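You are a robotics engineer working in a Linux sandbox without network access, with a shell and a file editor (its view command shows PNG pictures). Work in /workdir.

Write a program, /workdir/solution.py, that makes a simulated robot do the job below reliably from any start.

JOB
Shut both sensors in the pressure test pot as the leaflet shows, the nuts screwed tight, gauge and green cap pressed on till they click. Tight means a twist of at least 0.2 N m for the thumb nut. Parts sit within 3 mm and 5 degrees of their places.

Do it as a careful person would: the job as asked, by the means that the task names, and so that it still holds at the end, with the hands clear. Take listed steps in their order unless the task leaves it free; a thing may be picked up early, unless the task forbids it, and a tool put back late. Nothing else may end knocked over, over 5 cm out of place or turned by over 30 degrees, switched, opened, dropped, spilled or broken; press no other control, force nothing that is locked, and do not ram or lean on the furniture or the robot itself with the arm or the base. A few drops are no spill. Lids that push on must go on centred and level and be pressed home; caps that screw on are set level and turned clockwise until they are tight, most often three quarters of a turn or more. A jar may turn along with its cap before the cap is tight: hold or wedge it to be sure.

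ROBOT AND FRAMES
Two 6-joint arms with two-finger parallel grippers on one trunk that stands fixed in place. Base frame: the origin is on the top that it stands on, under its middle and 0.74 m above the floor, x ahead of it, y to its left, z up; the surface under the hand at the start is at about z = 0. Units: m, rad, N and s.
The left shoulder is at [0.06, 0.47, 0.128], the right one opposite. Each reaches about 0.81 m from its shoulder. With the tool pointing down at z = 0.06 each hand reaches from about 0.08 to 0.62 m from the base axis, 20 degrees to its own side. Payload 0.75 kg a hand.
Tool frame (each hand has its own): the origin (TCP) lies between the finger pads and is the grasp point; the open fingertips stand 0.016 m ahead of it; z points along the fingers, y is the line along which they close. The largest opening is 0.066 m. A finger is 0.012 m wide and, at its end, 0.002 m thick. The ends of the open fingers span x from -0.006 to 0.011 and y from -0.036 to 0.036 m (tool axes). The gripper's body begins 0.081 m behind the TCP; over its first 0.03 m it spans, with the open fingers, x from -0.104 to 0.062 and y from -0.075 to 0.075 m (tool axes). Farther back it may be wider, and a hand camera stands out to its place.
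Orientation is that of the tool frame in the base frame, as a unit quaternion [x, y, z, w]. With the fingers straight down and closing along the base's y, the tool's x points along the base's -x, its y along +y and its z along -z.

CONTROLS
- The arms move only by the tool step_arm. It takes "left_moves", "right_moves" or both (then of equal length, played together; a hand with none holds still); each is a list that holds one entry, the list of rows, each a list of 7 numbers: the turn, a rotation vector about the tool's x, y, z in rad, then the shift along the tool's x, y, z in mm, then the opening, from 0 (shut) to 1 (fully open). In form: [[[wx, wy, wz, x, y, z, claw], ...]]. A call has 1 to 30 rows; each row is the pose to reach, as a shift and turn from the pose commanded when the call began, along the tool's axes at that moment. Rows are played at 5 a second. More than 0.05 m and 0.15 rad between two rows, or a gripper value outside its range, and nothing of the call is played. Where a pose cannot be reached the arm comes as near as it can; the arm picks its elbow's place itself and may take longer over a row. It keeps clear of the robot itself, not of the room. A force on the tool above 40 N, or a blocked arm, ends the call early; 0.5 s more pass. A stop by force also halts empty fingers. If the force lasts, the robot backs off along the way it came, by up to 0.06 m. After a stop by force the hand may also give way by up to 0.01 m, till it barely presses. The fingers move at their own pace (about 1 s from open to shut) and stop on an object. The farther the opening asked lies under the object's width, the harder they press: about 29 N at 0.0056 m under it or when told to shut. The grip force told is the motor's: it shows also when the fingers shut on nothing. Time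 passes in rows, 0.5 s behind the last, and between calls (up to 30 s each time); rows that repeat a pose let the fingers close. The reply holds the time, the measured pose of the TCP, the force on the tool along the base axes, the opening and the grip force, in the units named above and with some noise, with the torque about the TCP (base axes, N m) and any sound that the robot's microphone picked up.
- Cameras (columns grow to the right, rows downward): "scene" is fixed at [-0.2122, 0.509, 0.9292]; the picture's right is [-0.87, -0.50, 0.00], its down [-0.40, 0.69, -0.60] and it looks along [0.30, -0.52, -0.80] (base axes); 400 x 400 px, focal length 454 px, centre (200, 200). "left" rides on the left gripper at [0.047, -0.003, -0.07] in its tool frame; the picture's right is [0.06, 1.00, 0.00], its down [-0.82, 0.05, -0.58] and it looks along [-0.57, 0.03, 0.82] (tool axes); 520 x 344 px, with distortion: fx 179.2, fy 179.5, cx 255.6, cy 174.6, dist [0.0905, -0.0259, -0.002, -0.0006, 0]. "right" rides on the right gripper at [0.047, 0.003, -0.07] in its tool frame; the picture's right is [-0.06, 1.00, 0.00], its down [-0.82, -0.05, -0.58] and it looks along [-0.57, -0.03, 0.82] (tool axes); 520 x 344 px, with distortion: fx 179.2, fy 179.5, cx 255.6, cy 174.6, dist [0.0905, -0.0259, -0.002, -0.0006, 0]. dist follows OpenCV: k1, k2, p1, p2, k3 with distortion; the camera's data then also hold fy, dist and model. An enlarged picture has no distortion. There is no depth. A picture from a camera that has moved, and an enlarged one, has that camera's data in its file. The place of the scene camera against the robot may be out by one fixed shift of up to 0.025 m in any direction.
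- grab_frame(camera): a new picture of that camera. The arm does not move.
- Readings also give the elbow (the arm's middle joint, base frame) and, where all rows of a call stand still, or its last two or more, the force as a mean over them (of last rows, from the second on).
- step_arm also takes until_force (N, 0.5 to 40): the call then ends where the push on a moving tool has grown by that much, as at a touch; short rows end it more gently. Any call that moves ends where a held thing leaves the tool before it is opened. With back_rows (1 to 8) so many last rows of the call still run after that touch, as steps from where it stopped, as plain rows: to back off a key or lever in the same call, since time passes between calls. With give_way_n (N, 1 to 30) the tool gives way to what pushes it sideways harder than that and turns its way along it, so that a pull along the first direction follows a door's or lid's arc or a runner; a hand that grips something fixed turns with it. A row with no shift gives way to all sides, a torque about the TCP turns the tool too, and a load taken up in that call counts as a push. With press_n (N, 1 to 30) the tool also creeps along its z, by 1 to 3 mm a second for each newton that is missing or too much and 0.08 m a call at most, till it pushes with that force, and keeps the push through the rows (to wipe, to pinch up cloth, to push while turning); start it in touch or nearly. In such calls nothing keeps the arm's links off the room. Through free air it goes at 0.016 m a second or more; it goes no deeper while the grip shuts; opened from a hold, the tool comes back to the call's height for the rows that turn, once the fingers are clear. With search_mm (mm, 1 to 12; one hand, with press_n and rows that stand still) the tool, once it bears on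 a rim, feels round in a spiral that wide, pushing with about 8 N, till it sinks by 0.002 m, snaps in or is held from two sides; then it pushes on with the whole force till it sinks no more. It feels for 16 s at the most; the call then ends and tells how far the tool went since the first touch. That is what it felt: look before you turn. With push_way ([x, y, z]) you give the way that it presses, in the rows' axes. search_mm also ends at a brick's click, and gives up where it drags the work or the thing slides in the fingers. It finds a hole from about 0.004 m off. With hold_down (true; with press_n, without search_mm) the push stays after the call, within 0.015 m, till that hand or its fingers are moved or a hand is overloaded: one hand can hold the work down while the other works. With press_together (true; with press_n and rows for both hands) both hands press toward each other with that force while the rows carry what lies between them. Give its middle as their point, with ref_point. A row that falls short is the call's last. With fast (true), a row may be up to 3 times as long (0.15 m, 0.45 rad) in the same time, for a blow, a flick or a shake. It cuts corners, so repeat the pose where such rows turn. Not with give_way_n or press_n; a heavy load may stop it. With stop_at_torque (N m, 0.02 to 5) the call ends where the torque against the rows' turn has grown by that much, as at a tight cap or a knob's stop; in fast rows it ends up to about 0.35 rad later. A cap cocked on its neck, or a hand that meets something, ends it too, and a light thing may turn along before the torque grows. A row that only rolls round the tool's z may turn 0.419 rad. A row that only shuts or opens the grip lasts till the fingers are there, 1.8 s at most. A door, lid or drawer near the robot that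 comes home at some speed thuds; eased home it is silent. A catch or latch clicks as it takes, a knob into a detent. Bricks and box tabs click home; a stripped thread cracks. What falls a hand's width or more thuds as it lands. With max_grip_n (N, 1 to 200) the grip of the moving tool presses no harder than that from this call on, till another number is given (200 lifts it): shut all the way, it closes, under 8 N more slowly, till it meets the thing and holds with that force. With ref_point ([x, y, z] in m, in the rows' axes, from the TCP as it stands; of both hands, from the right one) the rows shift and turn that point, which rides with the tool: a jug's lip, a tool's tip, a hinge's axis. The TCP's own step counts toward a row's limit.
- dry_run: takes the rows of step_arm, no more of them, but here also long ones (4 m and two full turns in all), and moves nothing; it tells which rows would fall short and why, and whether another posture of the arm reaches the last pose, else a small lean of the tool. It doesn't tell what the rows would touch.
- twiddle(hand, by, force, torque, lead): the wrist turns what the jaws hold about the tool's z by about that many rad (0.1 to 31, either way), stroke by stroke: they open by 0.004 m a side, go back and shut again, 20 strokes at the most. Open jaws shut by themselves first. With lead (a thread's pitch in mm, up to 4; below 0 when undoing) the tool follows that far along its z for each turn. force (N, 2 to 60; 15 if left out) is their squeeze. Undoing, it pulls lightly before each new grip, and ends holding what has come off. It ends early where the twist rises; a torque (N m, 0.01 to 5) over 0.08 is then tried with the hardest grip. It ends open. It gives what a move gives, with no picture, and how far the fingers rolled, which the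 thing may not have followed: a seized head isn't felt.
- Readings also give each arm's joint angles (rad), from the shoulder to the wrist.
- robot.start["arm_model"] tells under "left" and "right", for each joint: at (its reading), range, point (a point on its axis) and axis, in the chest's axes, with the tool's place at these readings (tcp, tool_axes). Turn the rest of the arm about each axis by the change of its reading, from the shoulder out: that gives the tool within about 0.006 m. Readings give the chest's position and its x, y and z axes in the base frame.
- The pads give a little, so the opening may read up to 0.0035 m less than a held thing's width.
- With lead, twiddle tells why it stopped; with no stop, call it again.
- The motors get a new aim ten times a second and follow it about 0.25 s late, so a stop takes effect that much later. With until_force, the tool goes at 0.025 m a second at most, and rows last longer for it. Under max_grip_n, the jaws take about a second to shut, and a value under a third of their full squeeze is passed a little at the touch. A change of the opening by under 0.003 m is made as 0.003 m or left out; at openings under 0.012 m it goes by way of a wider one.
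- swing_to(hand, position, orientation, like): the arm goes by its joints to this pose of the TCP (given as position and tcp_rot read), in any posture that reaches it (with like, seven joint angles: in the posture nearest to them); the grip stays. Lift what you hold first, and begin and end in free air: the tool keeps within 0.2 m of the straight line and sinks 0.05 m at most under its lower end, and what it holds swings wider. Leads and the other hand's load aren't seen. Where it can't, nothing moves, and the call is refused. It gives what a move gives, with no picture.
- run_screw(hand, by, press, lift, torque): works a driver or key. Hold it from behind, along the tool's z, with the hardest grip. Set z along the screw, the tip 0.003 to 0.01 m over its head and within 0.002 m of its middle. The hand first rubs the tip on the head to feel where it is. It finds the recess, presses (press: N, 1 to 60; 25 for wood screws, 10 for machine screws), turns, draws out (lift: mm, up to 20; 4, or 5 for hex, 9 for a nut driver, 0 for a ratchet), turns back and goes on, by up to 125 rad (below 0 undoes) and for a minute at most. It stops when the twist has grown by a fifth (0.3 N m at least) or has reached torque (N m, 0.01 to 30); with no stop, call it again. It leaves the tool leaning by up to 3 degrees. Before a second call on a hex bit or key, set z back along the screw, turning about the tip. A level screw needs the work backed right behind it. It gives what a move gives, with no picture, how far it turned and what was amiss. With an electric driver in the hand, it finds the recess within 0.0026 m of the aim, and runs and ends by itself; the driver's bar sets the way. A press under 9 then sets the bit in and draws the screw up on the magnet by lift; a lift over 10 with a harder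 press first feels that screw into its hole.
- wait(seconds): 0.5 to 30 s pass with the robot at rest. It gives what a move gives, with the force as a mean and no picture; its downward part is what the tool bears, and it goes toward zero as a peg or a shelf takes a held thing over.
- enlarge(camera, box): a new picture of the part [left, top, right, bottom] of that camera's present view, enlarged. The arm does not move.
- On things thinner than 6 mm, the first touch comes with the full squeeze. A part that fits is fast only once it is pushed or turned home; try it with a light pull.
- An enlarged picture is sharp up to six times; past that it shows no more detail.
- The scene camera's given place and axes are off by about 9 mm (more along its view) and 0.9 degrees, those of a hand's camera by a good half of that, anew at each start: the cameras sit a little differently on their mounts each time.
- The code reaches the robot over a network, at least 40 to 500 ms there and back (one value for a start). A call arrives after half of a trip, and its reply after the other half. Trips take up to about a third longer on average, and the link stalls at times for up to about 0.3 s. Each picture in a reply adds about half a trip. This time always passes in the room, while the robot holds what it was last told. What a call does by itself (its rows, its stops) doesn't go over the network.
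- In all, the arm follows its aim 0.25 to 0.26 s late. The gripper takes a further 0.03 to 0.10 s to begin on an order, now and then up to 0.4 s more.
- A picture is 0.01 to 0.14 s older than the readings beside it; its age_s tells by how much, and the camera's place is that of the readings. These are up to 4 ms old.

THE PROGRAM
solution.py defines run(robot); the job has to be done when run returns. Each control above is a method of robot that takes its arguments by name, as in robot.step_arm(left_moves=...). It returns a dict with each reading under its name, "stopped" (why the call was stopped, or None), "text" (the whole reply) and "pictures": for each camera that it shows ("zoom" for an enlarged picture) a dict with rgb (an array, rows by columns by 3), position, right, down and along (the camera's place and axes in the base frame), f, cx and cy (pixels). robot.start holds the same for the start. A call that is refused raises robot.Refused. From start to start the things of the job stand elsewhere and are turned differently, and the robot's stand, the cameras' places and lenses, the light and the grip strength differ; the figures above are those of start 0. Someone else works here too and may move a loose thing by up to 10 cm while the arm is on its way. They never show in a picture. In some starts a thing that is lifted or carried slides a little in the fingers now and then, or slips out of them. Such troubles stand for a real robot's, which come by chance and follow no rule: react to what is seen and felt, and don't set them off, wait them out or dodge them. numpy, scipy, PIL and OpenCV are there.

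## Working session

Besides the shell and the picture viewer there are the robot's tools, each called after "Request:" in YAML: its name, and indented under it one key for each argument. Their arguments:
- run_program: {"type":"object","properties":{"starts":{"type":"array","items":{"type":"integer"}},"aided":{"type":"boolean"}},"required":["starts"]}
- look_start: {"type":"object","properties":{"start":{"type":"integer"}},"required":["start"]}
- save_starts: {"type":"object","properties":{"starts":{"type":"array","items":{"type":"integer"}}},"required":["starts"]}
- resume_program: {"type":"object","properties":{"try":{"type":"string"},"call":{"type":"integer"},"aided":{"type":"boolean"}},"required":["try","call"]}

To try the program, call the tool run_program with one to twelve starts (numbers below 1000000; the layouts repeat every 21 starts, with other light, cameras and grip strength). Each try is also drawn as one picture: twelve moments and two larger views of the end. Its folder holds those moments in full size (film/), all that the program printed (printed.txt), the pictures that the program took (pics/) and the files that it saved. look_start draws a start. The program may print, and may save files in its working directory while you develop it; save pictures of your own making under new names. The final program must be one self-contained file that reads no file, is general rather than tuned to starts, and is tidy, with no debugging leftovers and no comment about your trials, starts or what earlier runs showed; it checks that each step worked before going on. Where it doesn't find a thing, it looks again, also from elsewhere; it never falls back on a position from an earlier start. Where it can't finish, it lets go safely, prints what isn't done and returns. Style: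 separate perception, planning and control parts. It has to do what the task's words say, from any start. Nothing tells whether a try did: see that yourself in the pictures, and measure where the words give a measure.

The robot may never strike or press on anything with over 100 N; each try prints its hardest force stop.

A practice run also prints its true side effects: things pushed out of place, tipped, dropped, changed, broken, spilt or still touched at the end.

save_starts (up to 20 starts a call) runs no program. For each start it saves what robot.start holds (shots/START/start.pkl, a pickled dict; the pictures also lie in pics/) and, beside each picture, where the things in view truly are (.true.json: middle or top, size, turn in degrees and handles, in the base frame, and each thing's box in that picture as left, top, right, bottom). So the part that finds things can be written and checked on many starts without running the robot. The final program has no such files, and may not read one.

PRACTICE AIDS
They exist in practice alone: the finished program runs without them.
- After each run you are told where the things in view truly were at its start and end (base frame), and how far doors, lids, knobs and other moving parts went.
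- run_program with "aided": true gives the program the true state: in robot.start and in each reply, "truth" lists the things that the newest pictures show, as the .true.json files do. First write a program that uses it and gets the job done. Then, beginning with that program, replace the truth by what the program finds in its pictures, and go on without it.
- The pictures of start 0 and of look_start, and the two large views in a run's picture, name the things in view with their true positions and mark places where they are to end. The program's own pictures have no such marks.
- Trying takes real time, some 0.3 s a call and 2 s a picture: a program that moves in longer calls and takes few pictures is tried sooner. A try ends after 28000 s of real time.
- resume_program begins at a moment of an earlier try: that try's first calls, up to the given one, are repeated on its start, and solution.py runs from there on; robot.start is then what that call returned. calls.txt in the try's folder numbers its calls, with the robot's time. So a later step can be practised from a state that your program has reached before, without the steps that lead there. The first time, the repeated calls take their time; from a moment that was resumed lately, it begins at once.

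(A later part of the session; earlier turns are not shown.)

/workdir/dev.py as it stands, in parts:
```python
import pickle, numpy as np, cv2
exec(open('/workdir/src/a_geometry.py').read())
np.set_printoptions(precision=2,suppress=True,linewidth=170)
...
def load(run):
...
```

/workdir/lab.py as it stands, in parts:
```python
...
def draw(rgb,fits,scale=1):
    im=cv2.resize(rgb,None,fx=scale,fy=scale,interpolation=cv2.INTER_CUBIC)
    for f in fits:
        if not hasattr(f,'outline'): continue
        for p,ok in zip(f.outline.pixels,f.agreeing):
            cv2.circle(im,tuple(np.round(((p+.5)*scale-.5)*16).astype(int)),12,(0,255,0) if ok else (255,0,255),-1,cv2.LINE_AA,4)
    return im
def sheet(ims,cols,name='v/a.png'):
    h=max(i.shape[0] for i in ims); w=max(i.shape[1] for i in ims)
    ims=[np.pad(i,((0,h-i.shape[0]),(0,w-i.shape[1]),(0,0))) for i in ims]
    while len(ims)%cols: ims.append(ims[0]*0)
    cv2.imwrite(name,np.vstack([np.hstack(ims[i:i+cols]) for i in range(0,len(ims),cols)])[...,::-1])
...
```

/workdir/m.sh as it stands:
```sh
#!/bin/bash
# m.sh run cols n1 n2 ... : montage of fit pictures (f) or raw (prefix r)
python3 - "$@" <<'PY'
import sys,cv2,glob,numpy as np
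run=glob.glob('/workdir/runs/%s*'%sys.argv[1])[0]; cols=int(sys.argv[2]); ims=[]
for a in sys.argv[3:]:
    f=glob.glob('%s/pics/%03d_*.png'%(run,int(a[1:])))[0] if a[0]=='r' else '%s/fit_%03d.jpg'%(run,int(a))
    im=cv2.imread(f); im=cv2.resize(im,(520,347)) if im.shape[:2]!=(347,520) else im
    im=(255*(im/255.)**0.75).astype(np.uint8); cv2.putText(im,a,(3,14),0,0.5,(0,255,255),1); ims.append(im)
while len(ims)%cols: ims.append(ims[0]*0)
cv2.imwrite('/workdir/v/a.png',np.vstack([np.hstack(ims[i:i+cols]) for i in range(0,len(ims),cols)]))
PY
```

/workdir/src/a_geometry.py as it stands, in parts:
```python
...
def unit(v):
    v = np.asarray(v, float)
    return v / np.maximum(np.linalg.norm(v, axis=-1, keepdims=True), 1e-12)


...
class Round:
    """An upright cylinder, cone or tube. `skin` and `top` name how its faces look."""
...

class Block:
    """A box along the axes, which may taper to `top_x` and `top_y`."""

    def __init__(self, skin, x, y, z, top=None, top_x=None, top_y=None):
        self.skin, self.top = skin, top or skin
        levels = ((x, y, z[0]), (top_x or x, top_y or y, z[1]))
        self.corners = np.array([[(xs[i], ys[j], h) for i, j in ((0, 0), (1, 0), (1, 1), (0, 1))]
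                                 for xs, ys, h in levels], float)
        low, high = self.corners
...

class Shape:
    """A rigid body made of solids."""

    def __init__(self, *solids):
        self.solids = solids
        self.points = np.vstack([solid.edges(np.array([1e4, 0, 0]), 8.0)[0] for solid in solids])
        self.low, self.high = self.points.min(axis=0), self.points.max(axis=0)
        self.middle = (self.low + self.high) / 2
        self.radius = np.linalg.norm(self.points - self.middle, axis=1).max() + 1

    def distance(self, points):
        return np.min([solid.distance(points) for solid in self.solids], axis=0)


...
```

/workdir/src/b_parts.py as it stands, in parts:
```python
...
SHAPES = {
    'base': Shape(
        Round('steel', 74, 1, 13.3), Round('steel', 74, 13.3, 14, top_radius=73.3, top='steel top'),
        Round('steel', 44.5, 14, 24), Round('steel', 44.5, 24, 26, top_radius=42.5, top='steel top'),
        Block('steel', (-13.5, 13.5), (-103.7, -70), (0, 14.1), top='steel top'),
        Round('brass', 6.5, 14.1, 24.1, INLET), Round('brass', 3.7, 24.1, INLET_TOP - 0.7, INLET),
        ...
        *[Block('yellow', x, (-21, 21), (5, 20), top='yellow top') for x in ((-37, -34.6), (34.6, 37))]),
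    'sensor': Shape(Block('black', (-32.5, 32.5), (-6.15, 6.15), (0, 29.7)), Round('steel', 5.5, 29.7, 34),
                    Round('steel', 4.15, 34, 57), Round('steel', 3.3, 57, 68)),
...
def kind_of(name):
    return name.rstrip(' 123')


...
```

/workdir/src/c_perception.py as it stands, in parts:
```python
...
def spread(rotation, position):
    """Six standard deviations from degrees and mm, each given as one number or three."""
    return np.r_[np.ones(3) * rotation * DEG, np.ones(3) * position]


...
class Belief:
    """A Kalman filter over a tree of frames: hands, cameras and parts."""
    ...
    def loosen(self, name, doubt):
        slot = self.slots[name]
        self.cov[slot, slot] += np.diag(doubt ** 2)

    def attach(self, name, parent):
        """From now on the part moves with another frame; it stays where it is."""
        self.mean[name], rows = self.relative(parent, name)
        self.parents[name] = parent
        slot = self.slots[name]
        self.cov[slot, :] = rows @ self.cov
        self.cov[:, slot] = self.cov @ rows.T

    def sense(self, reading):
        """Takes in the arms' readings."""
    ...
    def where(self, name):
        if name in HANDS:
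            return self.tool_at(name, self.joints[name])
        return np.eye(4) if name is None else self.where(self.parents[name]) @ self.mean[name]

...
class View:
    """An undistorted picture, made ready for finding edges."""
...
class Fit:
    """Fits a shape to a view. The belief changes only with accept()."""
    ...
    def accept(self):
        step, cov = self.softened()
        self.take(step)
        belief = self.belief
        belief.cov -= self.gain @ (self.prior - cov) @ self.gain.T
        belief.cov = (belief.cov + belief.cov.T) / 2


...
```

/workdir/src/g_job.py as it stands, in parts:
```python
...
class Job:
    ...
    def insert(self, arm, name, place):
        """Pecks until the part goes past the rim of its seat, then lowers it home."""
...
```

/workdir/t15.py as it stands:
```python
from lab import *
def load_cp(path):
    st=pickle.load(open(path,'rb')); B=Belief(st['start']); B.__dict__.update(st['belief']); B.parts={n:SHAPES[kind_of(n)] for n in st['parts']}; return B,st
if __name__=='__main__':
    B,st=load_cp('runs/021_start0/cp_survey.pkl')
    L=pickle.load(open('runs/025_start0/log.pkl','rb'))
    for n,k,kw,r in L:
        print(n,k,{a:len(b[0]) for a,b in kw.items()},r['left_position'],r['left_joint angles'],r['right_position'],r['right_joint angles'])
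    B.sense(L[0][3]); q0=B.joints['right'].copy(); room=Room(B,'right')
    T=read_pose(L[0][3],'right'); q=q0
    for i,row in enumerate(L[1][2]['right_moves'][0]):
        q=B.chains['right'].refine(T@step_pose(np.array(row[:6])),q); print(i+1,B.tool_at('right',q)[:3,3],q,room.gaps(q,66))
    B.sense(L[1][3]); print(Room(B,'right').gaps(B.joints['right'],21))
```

```bash
cd /workdir; cut -c1-230 runs/026_start0/printed.txt | grep -v " look " | head -90
```

```text
[21] pick lower seal left at [ 47.63 190.1   26.14] lean 10 q [ 1.49  0.02  2.28  0.24  0.91 -2.13]
[32] held: width 5.7 vs plan [-0.33  0.02  0.23  1.32  2.55 -0.55] sd [0.12 0.13 4.47 0.11 0.13 0.2 ]
[35] inspect lower seal [  0.4   -1.7  141.31] tilt 0.18 change [ 0.28 -0.24  0.1   0.1  -0.39  2.88] sd [0.09 0.1  4.48 0.18 0.16 0.12]
[40] inspect lower seal [ 0.28  0.3  33.71] tilt 4.22 change [ 0.02 -0.1   0.15  0.68 -0.39  0.17] sd [0.11 0.11 4.49 0.11 0.1  0.12]
[45] release lower seal [-0.46  1.31  7.85] F [-0.8, 2.3, -1.8]
[49] released lower seal True [ 0.2   0.51  0.05 -0.3  -0.28 -0.97] truth {'centre': [0.21, -0.021, 0.017], 'yaw': -73.0, 'tilt': 0, 'foot_top_z': [0.014, 0.02]}
[49] CHECKPOINT lower seal
[50] pick cradle left at [-29.08 251.32  24.52] lean 15 q [1.87 0.02 2.31 0.14 1.05 0.27]
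[61] held: width 3.4 vs plan [-0.07  0.38 -0.04 -1.15  0.01  0.12] sd [0.15 0.18 0.12 0.11 0.11 0.2 ]
[65] inspect cradle [ -1.28  -1.28 140.54] tilt 0.70 change [-0.69 -0.05  0.15 -0.1   0.26 -0.44] sd [0.13 0.12 0.1  0.18 0.13 0.13]
[69] inspect cradle [ 1.16 -1.45 36.47] tilt 0.11 change [-0.03  0.03  0.01 -0.28  0.42 -0.28] sd [0.18 0.15 0.11 0.11 0.1  0.12]
[71] peck 0 [0.36 0.81 0.95] rim 3 F [-2.4, 5.8, -3.1]
[71] release cradle [0.36 0.81 0.95] F [-2.4, 5.8, -3.1]
[75] released cradle True [-0.13 -0.06 -0.14  0.48 -0.18 -0.38] truth {'centre': [0.21, -0.021, 0.036], 'yaw': 90.0, 'tilt': 0, 'foot_top_z': [0.026, 0.046]}
[75] CHECKPOINT cradle
[77] pick sensor 1 right at [  38.74 -193.61   70.75] lean 0 q [ 1.63 -0.13  2.26  0.05  1.01 -2.4 ]
[89] held: width 6.8 vs plan [-2.53 -0.25  0.03 -0.33 -1.07  0.36] sd [0.13 0.11 0.12 0.12 0.14 0.27]
[92] inspect sensor 1 [ -0.81  10.86 142.61] tilt 0.23 change [ 0.29 -0.01 -0.24  0.41  1.49  1.35] sd [0.17 0.15 0.14 0.18 0.16 0.19]
[97] inspect sensor 1 [-0.68 12.73 53.29] tilt 0.83 change [ 0.45  0.21  0.21  0.76  1.37 -0.43] sd [0.2  0.19 0.18 0.14 0.12 0.18]
[105] peck 0 [-1.1   1.97 15.33] rim 15 F [1.8, 5.6, 7.4]
[106] peck 1 [ 0.41  1.12 15.11] rim 15 F [2.9, 6.4, 9.2]
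[109] inspect sensor 1 [-2.77 10.59 44.64] tilt 2.73 change [ 1.03  2.46  1.47 -4.43  0.42 -4.31] sd [0.31 0.94 0.36 2.18 0.69 1.57]
[112] peck 2 [-1.3  -0.65 11.8 ] rim 15 F [-0.5, -2.1, -1.1]
[113] release sensor 1 [-3.51 -0.4  10.36] F [0.4, 4.0, 13.7]
[117] released sensor 1 True [ 2.22  1.64 -0.31 -1.8  -2.76  2.11] truth {'centre': [0.19, -0.021, 0.052], 'yaw': -90.0, 'tilt': 90, 'foot_top_z': [0.046, 0.058]}
[117] CHECKPOINT sensor 1
[118] pick sensor 2 right at [  71.4  -177.78   71.01] lean 15 q [ 1.35 -0.03  2.17  0.31  1.11 -2.13]
[129] held: width 7.0 vs plan [-3.14  0.58 -0.53 -0.17 -1.37  0.8 ] sd [0.14 0.11 0.12 0.12 0.16 0.25]
[132] inspect sensor 2 [ -0.15  -7.28 142.88] tilt 0.12 change [-0.25 -0.06  0.14  0.14  1.77  0.26] sd [0.2  0.15 0.14 0.17 0.19 0.22]
[137] inspect sensor 2 [ -3.43 -10.26  56.98] tilt 4.07 change [ 2.78  2.71  3.06 -1.71  1.81 -0.75] sd [0.45 0.82 0.54 2.3  0.47 1.32]
[144] settle 1.0 False tries 7 [ 1.75 -1.08  3.1 ] 0.46 deg
[145] peck 0 [-0.3   1.42 15.29] rim 15 F [2.8, 7.8, 20.2]
[146] peck 1 [ 2.24  3.21 13.34] rim 15 F [3.4, 2.5, 17.4]
[149] inspect sensor 2 [ 4.34 -9.59 57.26] tilt 4.34 change [-3.63  3.78  0.81 -0.54 -4.77 12.47] sd [0.77 0.69 0.65 2.01 0.58 1.07]
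[156] settle 1.0 False tries 7 [-0.07 -0.48 -3.07] 0.30 deg
[157] peck 2 [ 0.45 -2.26 10.25] rim 15 F [1.0, 2.9, -0.3]
[158] release sensor 2 [-0.82 -4.01  2.83] F [-1.7, 0.6, 2.6]
[162] released sensor 2 True [ 6.38 -0.83  1.81 -1.4  -2.39 -2.19] truth {'centre': [0.19, -0.019, 0.052], 'yaw': -90.0, 'tilt': 90, 'foot_top_z': [0.046, 0.058]}
[162] CHECKPOINT sensor 2
[163] pick barrel left at [222.3  340.13  87.04] lean 15 q [ 0.62 -0.59  2.6   0.09  0.87 -0.19]
[173] held: width 4.7 vs plan [ 0.22  0.43 -4.94 -1.45 -0.57 -0.3 ] sd [0.1  0.1  1.37 0.16 0.14 0.18]
[176] inspect barrel [ -1.22  -1.22 139.48] tilt 0.81 change [ 0.22  0.26  0.19  0.13 -0.6   0.15] sd [0.12 0.11 1.39 0.22 0.21 0.2 ]
[181] inspect barrel [ 0.41 -0.91 34.04] tilt 0.27 change [ 0.17  0.12  0.12  0.38  0.31 -0.2 ] sd [0.11 0.09 1.41 0.12 0.11 0.13]
[187] peck 0 [ 1.12 -0.35  6.02] rim 6 F [-3.0, 5.5, -2.3]
[188] peck 1 [0.55 1.56 4.99] rim 6 F [1.1, -0.7, 1.7]
[191] inspect barrel [ 0.36 -1.06 30.08] tilt 2.49 change [-2.32  1.12  3.07 -0.69 -3.24  0.98] sd [0.11 0.1  2.77 0.13 0.13 0.14]
[193] peck 2 [ 0.13 -1.33  5.68] rim 6 F [-1.8, 1.9, -0.6]
[194] peck 3 [0.29 0.3  5.15] rim 6 F [-2.3, 5.1, -0.4]
[197] inspect barrel [-0.13 -0.91 30.67] tilt 1.71 change [-1.26  1.22  1.37 -1.25 -1.98  0.09] sd [0.12 0.11 5.46 0.14 0.13 0.15]
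[201] peck 4 [ 0.15 -0.22  5.28] rim 6 F [-2.7, 4.4, -0.9]
[202] peck 5 [-0.07  0.59  5.19] rim 6 F [0.0, -2.6, 1.4]
[205] inspect barrel [-1.91 -1.72 29.27] tilt 2.28 change [-1.67  1.25  4.61 -0.84 -2.13  1.09] sd [0.13 0.11 2.24 0.15 0.15 0.14]
[207] peck 6 [0.83 0.34 6.55] rim 6 F [-1.2, 0.1, 0.8]
[208] peck 7 [0.58 0.55 6.55] rim 6 F [0.6, -0.4, 1.9]
[211] inspect barrel [-1.63 -2.97 31.8 ] tilt 3.25 change [-2.58  2.54  1.25 -2.99 -3.78  1.02] sd [0.13 0.12 2.55 0.16 0.15 0.14]
[213] peck 8 [0.94 0.5  6.29] rim 6 F [0.6, -3.6, 6.4]
[214] peck 9 [0.22 0.08 6.16] rim 6 F [-2.6, 4.5, 0.0]
[217] inspect barrel [-1.11 -4.11 31.07] tilt 2.02 change [-2.15  1.06  0.31 -1.19 -3.68  1.27] sd [0.13 0.11 5.13 0.17 0.14 0.14]
[219] peck 10 [ 0.22 -0.94  6.46] rim 6 F [-0.6, -2.7, 2.2]
[220] peck 11 [ 0.27 -1.66  6.48] rim 6 F [-1.4, -1.9, 1.8]
[223] inspect barrel [-0.61 -3.96 31.39] tilt 1.64 change [-1.54  1.03 -2.98 -1.28 -2.52  0.5 ] sd [0.14 0.12 6.15 0.17 0.16 0.15]
[225] peck 12 [-1.65  0.25  5.81] rim 6 F [-2.6, 5.0, -1.0]
[226] peck 13 [-0.14 -0.3   5.7 ] rim 6 F [-1.8, 0.5, 3.7]
Traceback (most recent call last):
  File "solution.py", line 1491, in run
    job.place_part(name); checkpoint(job,name)
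    ~~~~~~~~~~~~~~^^^^^^
  File "solution.py", line 1365, in place_part
    self.insert(arm, name, place)
    ~~~~~~~~~~~^^^^^^^^^^^^^^^^^^
  File "solution.py", line 1358, in insert
    raise Trouble('the %s does not go in' % name)
<run_path>.Trouble: the barrel does not go in
  base [-0.6  0.2 -0.3]  lower seal [-1.1 -0.5 -1.5]  cradle [-0.5 -0.4 -0.5]  sensor 1 [  1.8   2.9 -11.1]  sensor 2 [10.8 -2.3 -0.4]  barrel [0.2 0.3 0.4]  upper seal [-0.8  0.6 -0.8]  lid [-0.9 -0.3 -0.8]  nut 1 [-0.7 -1.2 -0.1
   left [ 0.8   1.05 -0.33 -2.33 -0.12  1.47 -0.   -0.14  0.06 -0.06 -0.62  0.  ] cam [ 0.21 -0.02  0.19 -6.02 -1.57  1.59] fr [-3.61 -0.55  1.92 -7.08 -5.43  2.13] [0.96 1.06 1.03 0.9  0.94 0.72]
   right [ 1.11  1.2  -0.68 -2.62 -0.28  0.15  0.   -0.37  0.42 -0.19 -0.64 -0.  ] cam [ 0.07  0.01 -0.48  3.66  1.07 -5.16] fr [ 1.31  7.95  1.8  -6.24 -2.53  7.34] [1.02 1.34 1.12 0.96 0.96 0.78]
```

```bash
cd /workdir; sed -n '/\[77\] pick/,/\[117\] CHECK/p' runs/026_start0/printed.txt | cut -c1-200; ./m.sh 026 3 84 89 91 92 96 97 108 109 116
```

```text
[77] pick sensor 1 right at [  38.74 -193.61   70.75] lean 0 q [ 1.63 -0.13  2.26  0.05  1.01 -2.4 ]
[80] look right sensor 1:185/0.57/3
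[83] look right sensor 1:183/0.58/1
[89] look right sensor 1:223/0.61/6
[89] held: width 6.8 vs plan [-2.53 -0.25  0.03 -0.33 -1.07  0.36] sd [0.13 0.11 0.12 0.12 0.14 0.27]
[91] look right base:321/0.77/5 sensor 1:121/0.60/1
[92] look left base:385/0.78/10 sensor 1:35/0.54/1
[92] inspect sensor 1 [ -0.81  10.86 142.61] tilt 0.23 change [ 0.29 -0.01 -0.24  0.41  1.49  1.35] sd [0.17 0.15 0.14 0.18 0.16 0.19]
[96] look right base:348/0.78/2 sensor 1:84/0.40/1
[97] look left base:477/0.75/2 sensor 1:64/0.41/4 !lower seal:55/0.51/1
[97] inspect sensor 1 [-0.68 12.73 53.29] tilt 0.83 change [ 0.45  0.21  0.21  0.76  1.37 -0.43] sd [0.2  0.19 0.18 0.14 0.12 0.18]
[105] peck 0 [-1.1   1.97 15.33] rim 15 F [1.8, 5.6, 7.4]
[106] peck 1 [ 0.41  1.12 15.11] rim 15 F [2.9, 6.4, 9.2]
[108] look right base:351/0.80/1 sensor 1:84/0.46/2
[109] look left base:476/0.73/1 sensor 1:66/0.55/4 !lower seal:56/0.52/0
[109] inspect sensor 1 [-2.77 10.59 44.64] tilt 2.73 change [ 1.03  2.46  1.47 -4.43  0.42 -4.31] sd [0.31 0.94 0.36 2.18 0.69 1.57]
[112] peck 2 [-1.3  -0.65 11.8 ] rim 15 F [-0.5, -2.1, -1.1]
[113] release sensor 1 [-3.51 -0.4  10.36] F [0.4, 4.0, 13.7]
[116] look right base:407/0.78/2 sensor 1:96/0.43/9 !cradle:127/0.42/7
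[117] look left base:493/0.75/1 !sensor 1:56/0.25/1 !lower seal:56/0.45/0 !cradle:75/0.51/2
[117] released sensor 1 True [ 2.22  1.64 -0.31 -1.8  -2.76  2.11] truth {'centre': [0.19, -0.021, 0.052], 'yaw': -90.0, 'tilt': 90, 'foot_top_z': [0.046, 0.058]}
[117] CHECKPOINT sensor 1[ WARN:0@0.008] global loadsave.cpp:275 findDecoder imread_('/workdir/runs/026_start0/fit_084.jpg'): can't open/read file: check file path/integrity
Traceback (most recent call last):
  File "<stdin>", line 5, in <module>
AttributeError: 'NoneType' object has no attribute 'shape'
```

View /workdir/v/a.png

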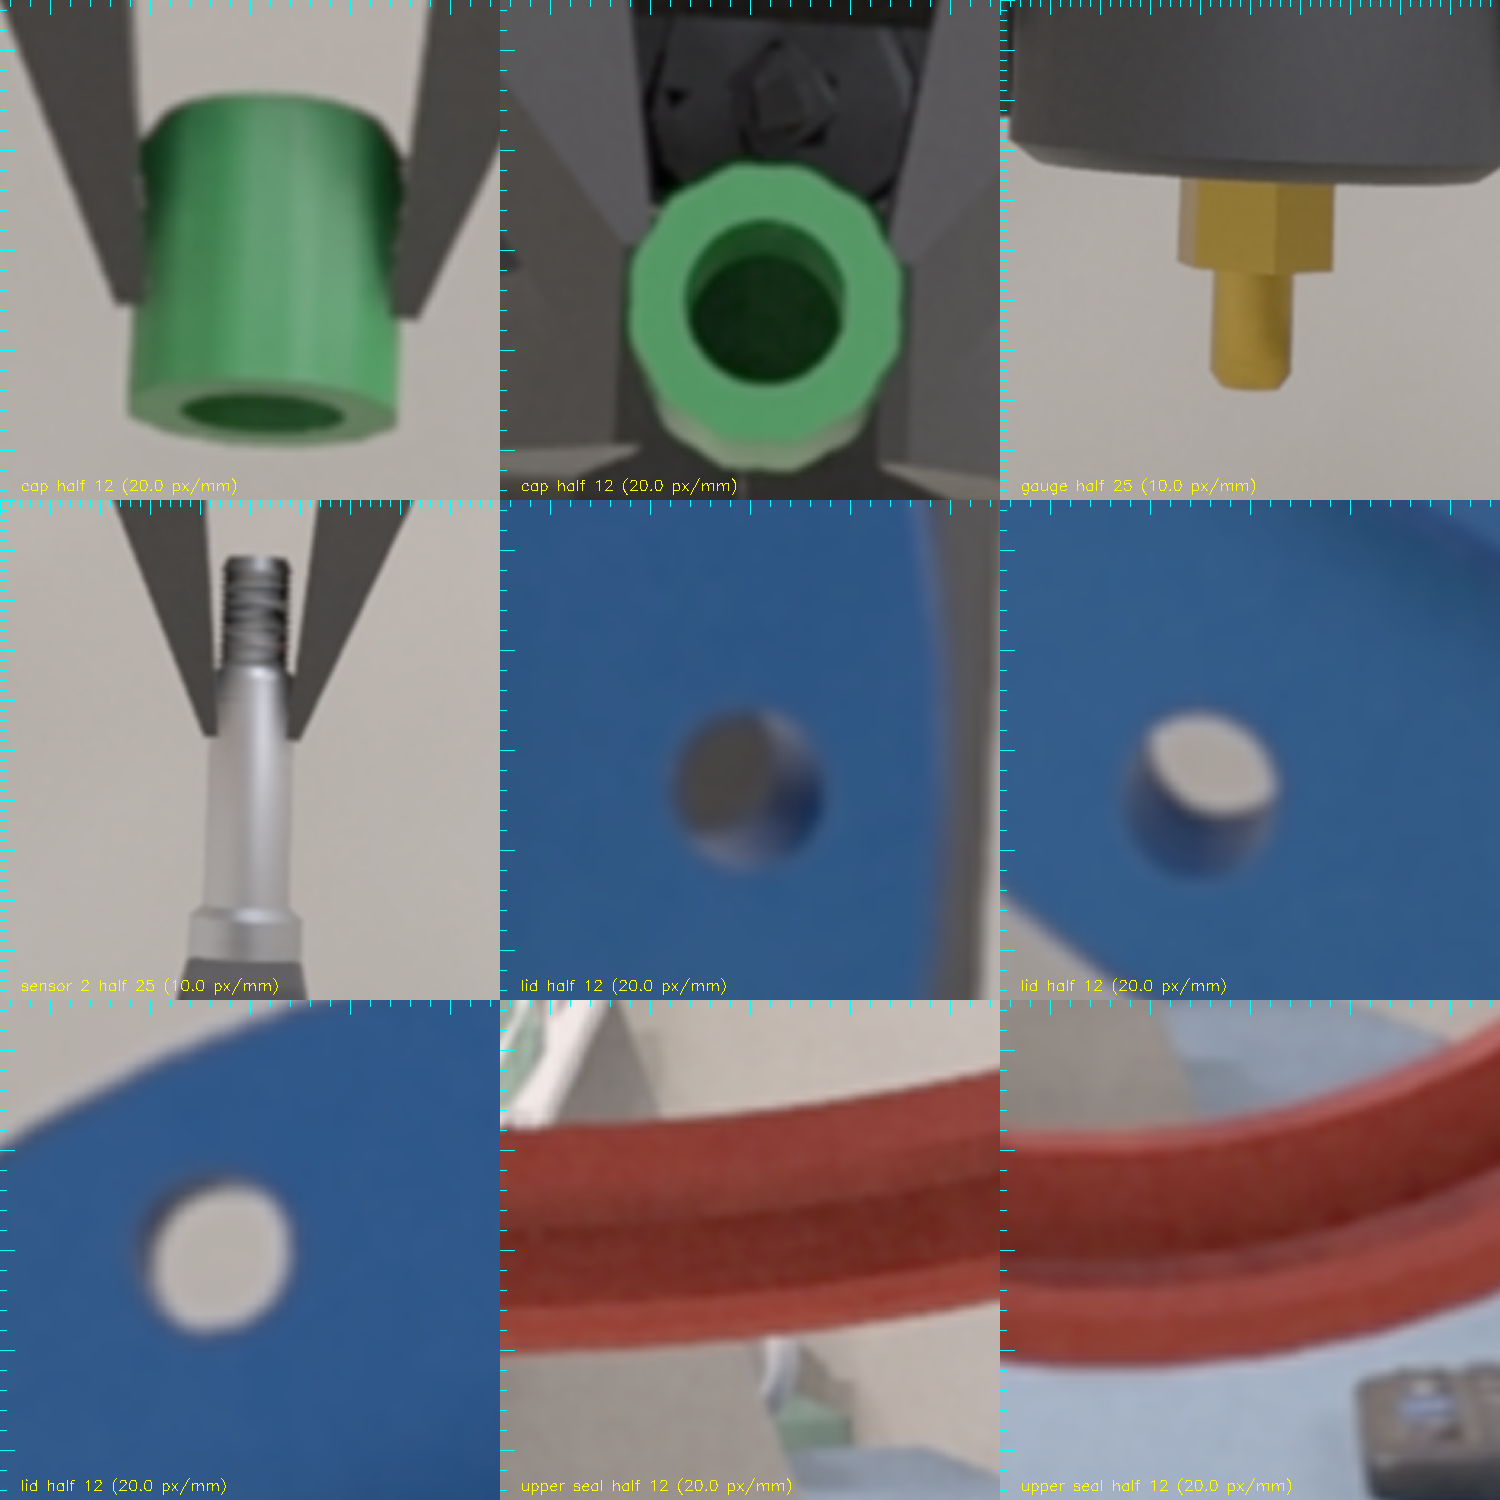

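```bash
cd /workdir; ./m.sh 026 3 83 89 91 92 96 97 108 109 116
```

```text
(no output)
```

View /workdir/v/a.png

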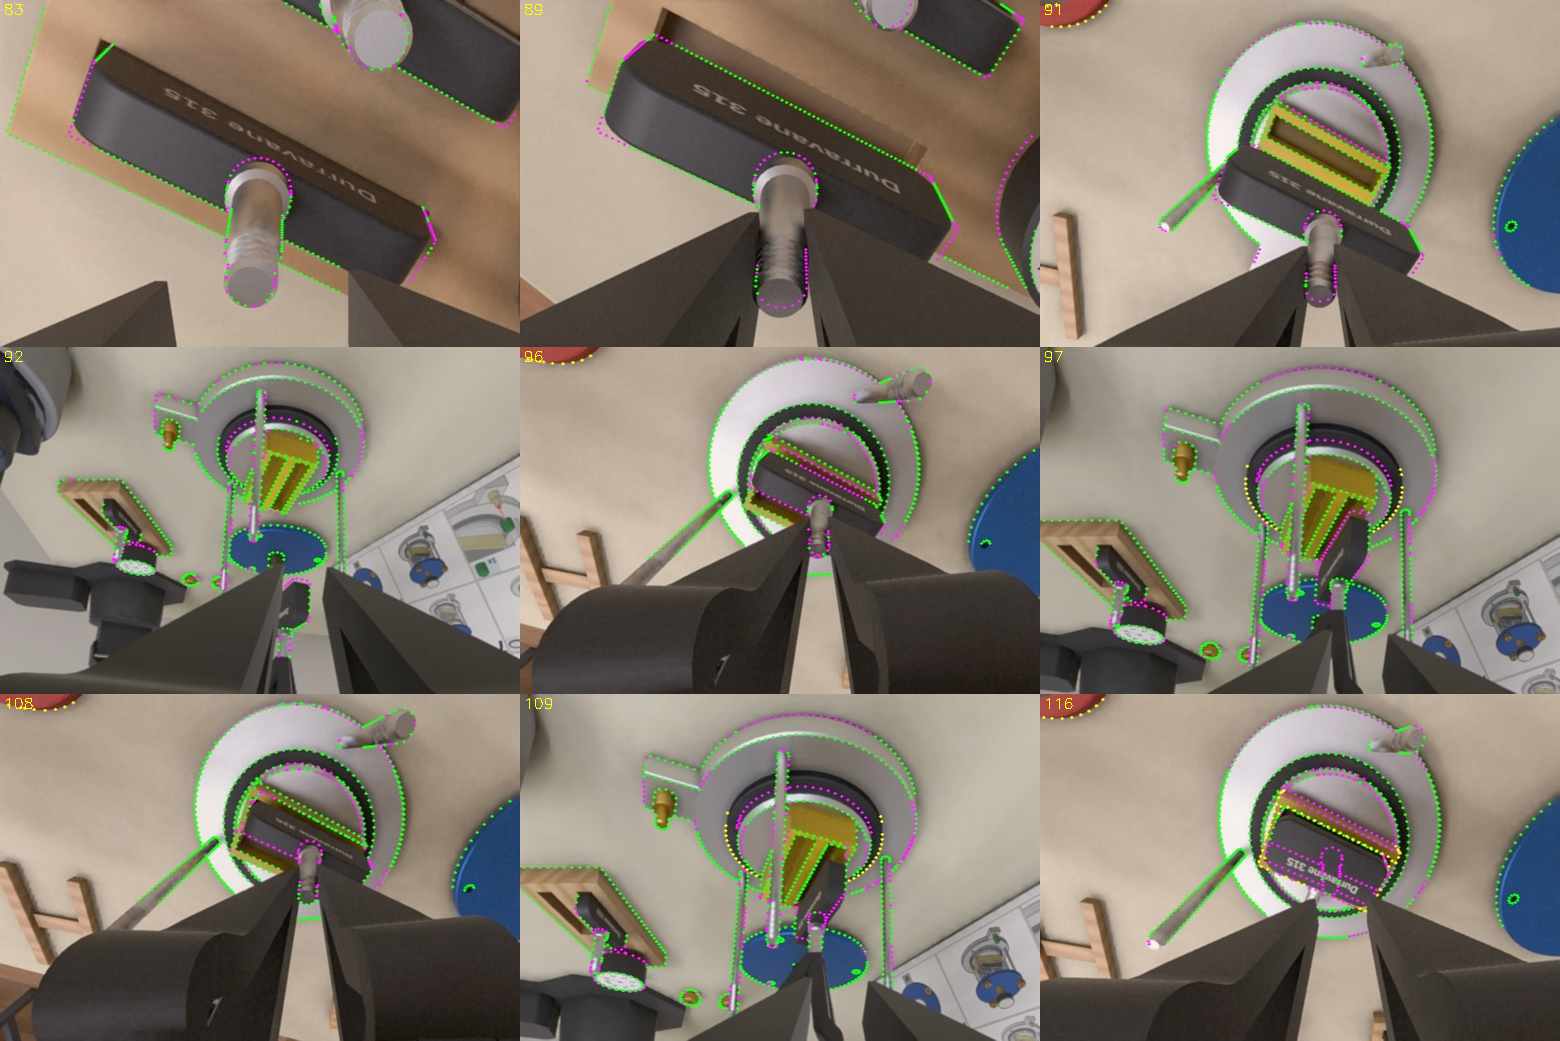

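```bash
cd /workdir; python3 - <<'E'
s=open('src/a_geometry.py').read()
i=s.index('class Block:'); j=s.index('class Shape:')
s=s[:i]+'''class Prism:
    """The convex solid between two flat faces, whose corners are given in the same order."""

    def __init__(self, skin, first, second, top=None):
        self.skin, self.top = skin, top or skin
        self.corners = np.array([first, second], float)
        low, high = self.corners
        ends = [np.cross(face[1] - face[0], face[2] - face[1]) for face in (low, high)]
        normals = unit(np.vstack([np.cross(np.roll(low, -1, axis=0) - low, high - low), *ends]))
        anchors = np.vstack([low, low[0], high[0]])
        self.normals = normals * np.sign(((anchors - self.corners.mean(axis=(0, 1))) * normals).sum(axis=1))[:, None]
        self.offsets = (self.normals * anchors).sum(axis=1)

    def hit(self, eye, rays):
        along = rays @ self.normals.T
        t = (self.offsets - self.normals @ eye) / along
        entries = np.where(along < 0, t, -np.inf)
        near, far = entries.max(axis=1), np.where(along < 0, np.inf, t).min(axis=1)
        return np.where((near < far) & (near > 0), near, np.inf), near == entries[:, -1]

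    def edges(self, eye, spacing):
        low, high = self.corners
        starts = np.vstack([low, high, low])
        spans = np.vstack([np.roll(low, -1, axis=0), np.roll(high, -1, axis=0), high]) - starts
        counts = np.round(np.linalg.norm(spans, axis=1) / spacing).astype(int)
        which = np.repeat(np.arange(len(starts)), counts)
        share = np.concatenate([(np.arange(n) + 0.5) / max(n, 1) for n in counts])
        return starts[which] + share[:, None] * spans[which], unit(spans)[which]

    def distance(self, points):
        beyond = points @ self.normals.T - self.offsets
        if len(self.normals) > 6:
            return beyond.max(axis=-1)
        return np.linalg.norm(np.maximum(beyond, 0), axis=-1) + np.minimum(beyond.max(axis=-1), 0)


def block(skin, x, y, z, top=None, top_x=None, top_y=None):
    """A box along the axes, which may taper to `top_x` and `top_y`."""
    faces = [[(xs[i], ys[j], height) for i, j in ((0, 0), (1, 0), (1, 1), (0, 1))]
             for xs, ys, height in ((x, y, z[0]), (top_x or x, top_y or y, z[1]))]
    return Prism(skin, *faces, top)


def slab(skin, width, thickness, height, rounding):
    """An upright plate with rounded corners."""
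    profile = [(np.sign(np.cos(corner)) * (width / 2 - rounding) + rounding * np.cos(corner + more),
                np.sign(np.sin(corner)) * (height / 2 - rounding) + rounding * np.sin(corner + more) + height / 2)
               for corner in np.radians([45, 135, 225, 315]) for more in np.radians([-45, -22.5, 0, 22.5, 45])]
    return Prism(skin, *[[(x, y, z) for x, z in profile] for y in (-thickness / 2, thickness / 2)])


'''+s[j:]
open('src/a_geometry.py','w').write(s)
s=open('src/b_parts.py').read()
s=s.replace("Block('black', (-32.5, 32.5), (-6.15, 6.15), (0, 29.7))","slab('black', 68, 12, 30, 7)").replace('Block(','block(')
open('src/b_parts.py','w').write(s)
E
cat > t17.py <<'E'
from t15 import *
import json
# fit sensor dimensions on run 026 / 024 pictures
def views(run,cp,calls,name):
    B,st=load_cp(cp); L=pickle.load(open('runs/%s/log.pkl'%run,'rb')); out=[]
    return B,L
B,st=load_cp('runs/026_start0/cp_cradle.pkl'); L=pickle.load(open('runs/026_start0/log.pkl','rb'))
import copy
def test(shape,show=False):
    SHAPES['sensor']=shape; B,st=load_cp('runs/026_start0/cp_cradle.pkl'); res=[]; ims=[]
    for n,k,kw,r in L:
        if n<=75 or n>97: continue
        if k=='step_arm':
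            B.sense(r)
            if r['right_gripper_width']<0.012 and B.parents['sensor 1'] is None: B.attach('sensor 1','right'); B.loosen('sensor 1',spread(2,1))
        if k=='enlarge':
            p=dict(r['pictures']['zoom']); p['rgb']=cv2.imread(glob.glob('runs/026_start0/pics/%03d_*.png'%n)[0])[...,::-1].copy()
            v=View(B,kw['camera'],p); fs=[]
            if n>90:
                f=Fit(B,v,'base'); f.accept()
            f=Fit(B,v,'sensor 1'); f.accept(); res.append((f.count,round(f.share,2))); ims.append(draw((255*(p['rgb']/255)**.6).astype(np.uint8),[f]))
    if show: sheet(ims,3)
    return res
def mk(w=68,t=12,h=30,r=7,rs=4.15,rt=3.3,rc=5.5,zc=34,zs=57):
    return Shape(slab('black',w,t,h,r),Round('steel',rc,h,zc),Round('steel',rs,zc,zs),Round('steel',rt,zs,68))
if __name__=='__main__':
    print(test(mk(),True))
    for kw in (dict(r=5),dict(r=6),dict(r=8),dict(r=9),dict(t=11.6),dict(t=12.4),dict(h=29),dict(h=31),dict(w=67),dict(rs=4.0),dict(rt=3.6),dict(rt=4),dict(rc=5)):
        r=test(mk(**kw)); print(kw,r,round(np.mean([x[1] for x in r]),3))
E
python3 t17.py
```

```text
Traceback (most recent call last):
  File "/workdir/t17.py", line 27, in <module>
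    print(test(mk(),True))
          ~~~~^^^^^^^^^^^
  File "/workdir/t17.py", line 17, in test
    p=dict(r['pictures']['zoom']); p['rgb']=cv2.imread(glob.glob('runs/026_start0/pics/%03d_*.png'%n)[0])[...,::-1].copy()
                                                       ~~~~~~~~~~~~~~~~~~~~~~~~~~~~~~~~~~~~~~~~~~~~~~^^^
IndexError: list index out of range
```

View /workdir/v/a.png

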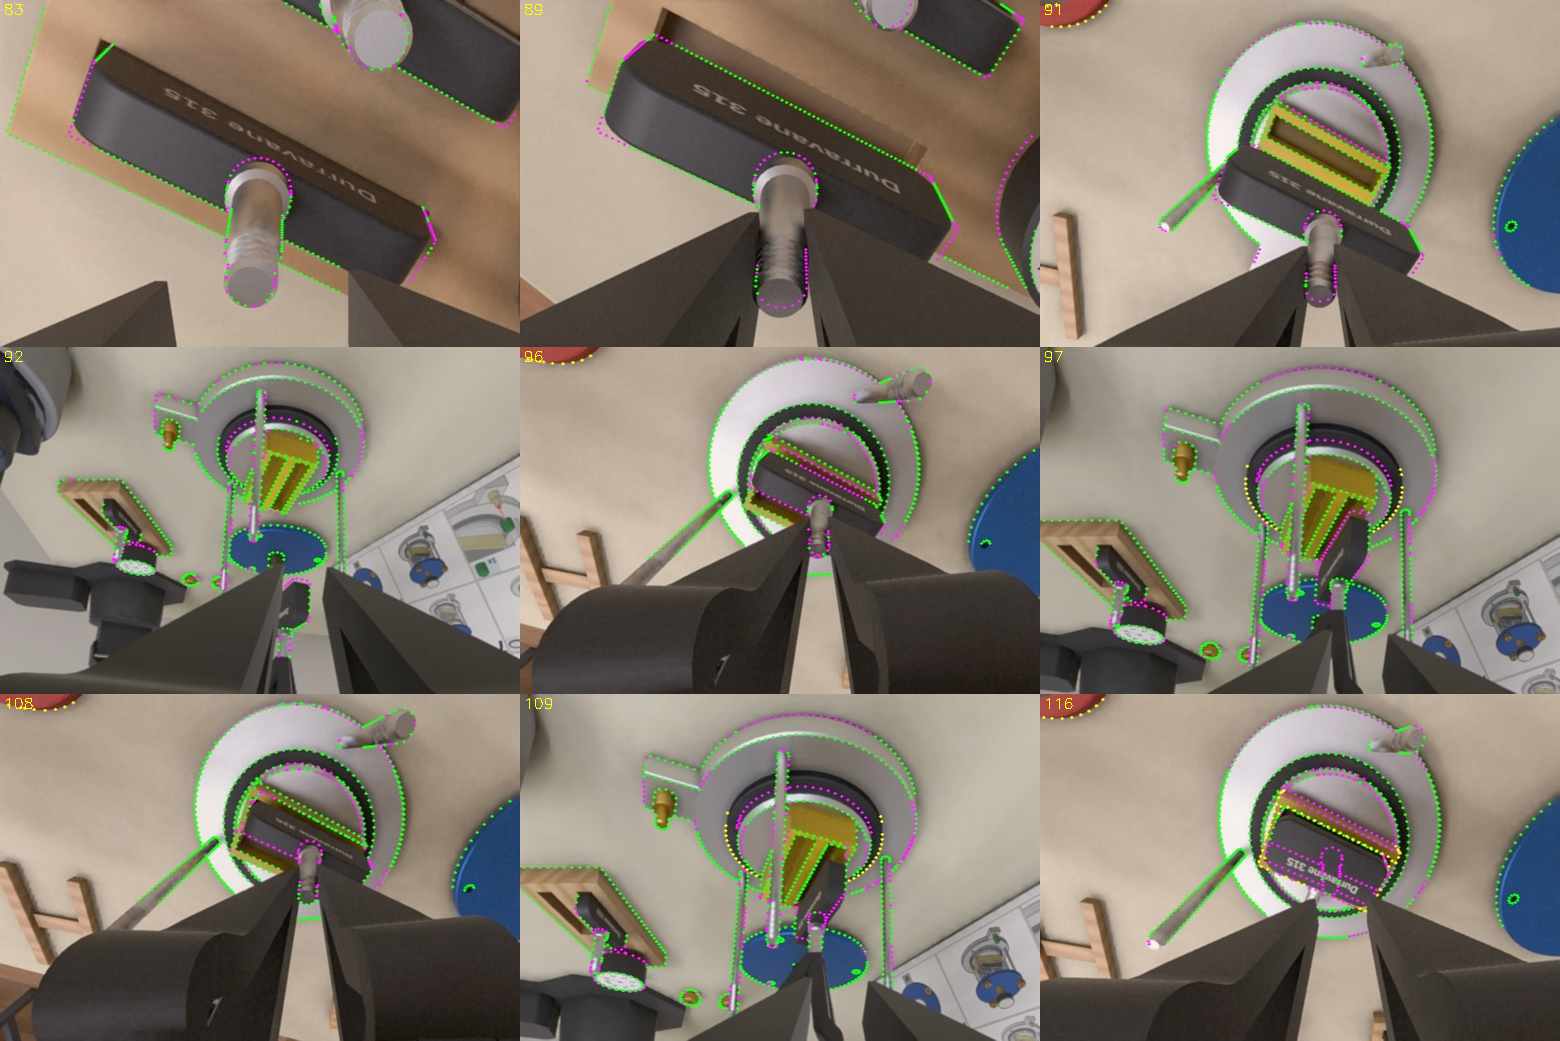

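```bash
cd /workdir; ls runs/026_start0/pics | head -20; ls runs/026_start0/pics | wc -l; sed -n 18,30p runs/026_start0/calls.txt; python3 - <<'E'
import pickle
L=pickle.load(open('/workdir/runs/026_start0/log.pkl','rb'))
print([(n,k,list(r['pictures'])) for n,k,kw,r in L[:14]])
E
```

```text
028_zoom.json
028_zoom.png
034_zoom.json
034_zoom.png
038_zoom.json
038_zoom.png
044_zoom.json
044_zoom.png
047_zoom.json
047_zoom.png
048_zoom.json
048_zoom.png
053_zoom.json
053_zoom.png
054_zoom.json
054_zoom.png
065_zoom.json
065_zoom.png
066_zoom.json
066_zoom.png
120
18 41.0 s enlarge
19 44.9 s step_arm
20 45.2 s enlarge
21 52.0 s step_arm
22 58.9 s step_arm
23 59.9 s step_arm
24 60.4 s enlarge
25 62.7 s step_arm
26 65.0 s step_arm
27 65.3 s enlarge
28 67.3 s step_arm
29 69.6 s step_arm
30 71.0 s step_arm
[(21, 'step_arm', []), (22, 'step_arm', []), (23, 'step_arm', []), (24, 'enlarge', ['zoom']), (25, 'step_arm', []), (26, 'step_arm', []), (27, 'enlarge', ['zoom']), (28, 'step_arm', []), (29, 'step_arm', []), (30, 'step_arm', []), (31, 'step_arm', []), (32, 'enlarge', ['zoom']), (33, 'step_arm', []), (34, 'enlarge', ['zoom'])]
```

```bash
cd /workdir; cat >> lab.py <<'E'
def load_cp(path):
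    st=pickle.load(open(path,'rb')); B=Belief(st['start']); B.__dict__.update(st['belief']); B.parts={n:SHAPES[kind_of(n)] for n in st['parts']}; return B,st
def replay(run):
    run=glob.glob('/workdir/runs/%s*'%run)[0]; L=pickle.load(open(run+'/log.pkl','rb'))
    files=sorted(glob.glob(run+'/pics/*_zoom.png'),key=lambda f:int(os.path.basename(f).split('_')[0])); E=[x for x in L if x[1]=='enlarge']
    for x,f in zip(E,files[len(files)-len(E):]): x[3]['file']=f
    return L
def picture(r):
    p=dict(r['pictures']['zoom']); p['rgb']=cv2.imread(r['file'])[...,::-1].copy(); return p
def gam(rgb,g=.6): return (255*(np.clip(rgb,0,255)/255)**g).astype(np.uint8)
E
python3 - <<'E'
s=open('t17.py').read()
s=s.replace("L=pickle.load(open('runs/026_start0/log.pkl','rb'))\nimport copy","L=replay('026')")
s=s.replace("""p=dict(r['pictures']['zoom']); p['rgb']=cv2.imread(glob.glob('runs/026_start0/pics/%03d_*.png'%n)[0])[...,::-1].copy()""","p=picture(r)")
open('t17.py','w').write(s)
s=open('m.sh').read()
s=s.replace("import sys,cv2,glob,numpy as np","import sys,cv2,glob,numpy as np\nsys.path.insert(0,'/workdir')\nif any(a[0]=='r' for a in sys.argv[3:]):\n    from lab import replay\n    R={n:r.get('file') for n,k,kw,r in replay(sys.argv[1])}")
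s=s.replace("glob.glob('%s/pics/%03d_*.png'%(run,int(a[1:])))[0]","R[int(a[1:])]").replace("im=cv2.imread(f);","im=cv2.imread(f); im=np.zeros((347,520,3),np.uint8) if im is None else im;")
open('m.sh','w').write(s)
E
python3 t17.py
```

```text
[(175, 0.7), (177, 0.65), (216, 0.68), (111, 0.77), (33, 0.21), (77, 0.43), (67, 0.19)]
{'r': 5} [(186, 0.52), (181, 0.57), (213, 0.75), (117, 0.68), (27, 0.19), (81, 0.47), (57, 0.11)] 0.47
{'r': 6} [(180, 0.61), (174, 0.61), (209, 0.73), (113, 0.77), (35, 0.26), (81, 0.47), (72, 0.17)] 0.517
{'r': 8} [(180, 0.7), (174, 0.67), (210, 0.71), (121, 0.75), (33, 0.24), (74, 0.45), (67, 0.16)] 0.526
{'r': 9} [(181, 0.74), (173, 0.71), (202, 0.71), (114, 0.79), (33, 0.15), (73, 0.37), (65, 0.17)] 0.52
{'t': 11.6} [(173, 0.66), (177, 0.62), (216, 0.72), (113, 0.8), (33, 0.21), (77, 0.47), (66, 0.17)] 0.521
{'t': 12.4} [(175, 0.65), (177, 0.64), (202, 0.66), (114, 0.73), (33, 0.18), (78, 0.47), (69, 0.17)] 0.5
{'h': 29} [(173, 0.68), (179, 0.68), (218, 0.72), (114, 0.78), (33, 0.24), (79, 0.49), (68, 0.12)] 0.53
{'h': 31} [(177, 0.53), (182, 0.49), (204, 0.71), (112, 0.71), (34, 0.21), (81, 0.48), (68, 0.24)] 0.481
{'w': 67} [(178, 0.67), (181, 0.66), (215, 0.68), (115, 0.68), (34, 0.65), (77, 0.51), (67, 0.42)] 0.61
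{'rs': 4.0} [(175, 0.65), (176, 0.63), (217, 0.7), (113, 0.69), (33, 0.24), (78, 0.42), (68, 0.18)] 0.501
{'rt': 3.6} [(178, 0.75), (179, 0.73), (220, 0.71), (112, 0.78), (33, 0.18), (77, 0.47), (67, 0.19)] 0.544
{'rt': 4} [(181, 0.71), (182, 0.64), (216, 0.75), (107, 0.79), (33, 0.21), (77, 0.53), (67, 0.15)] 0.54
{'rc': 5} [(171, 0.6), (177, 0.63), (202, 0.65), (109, 0.72), (32, 0.09), (81, 0.49), (68, 0.13)] 0.473
```

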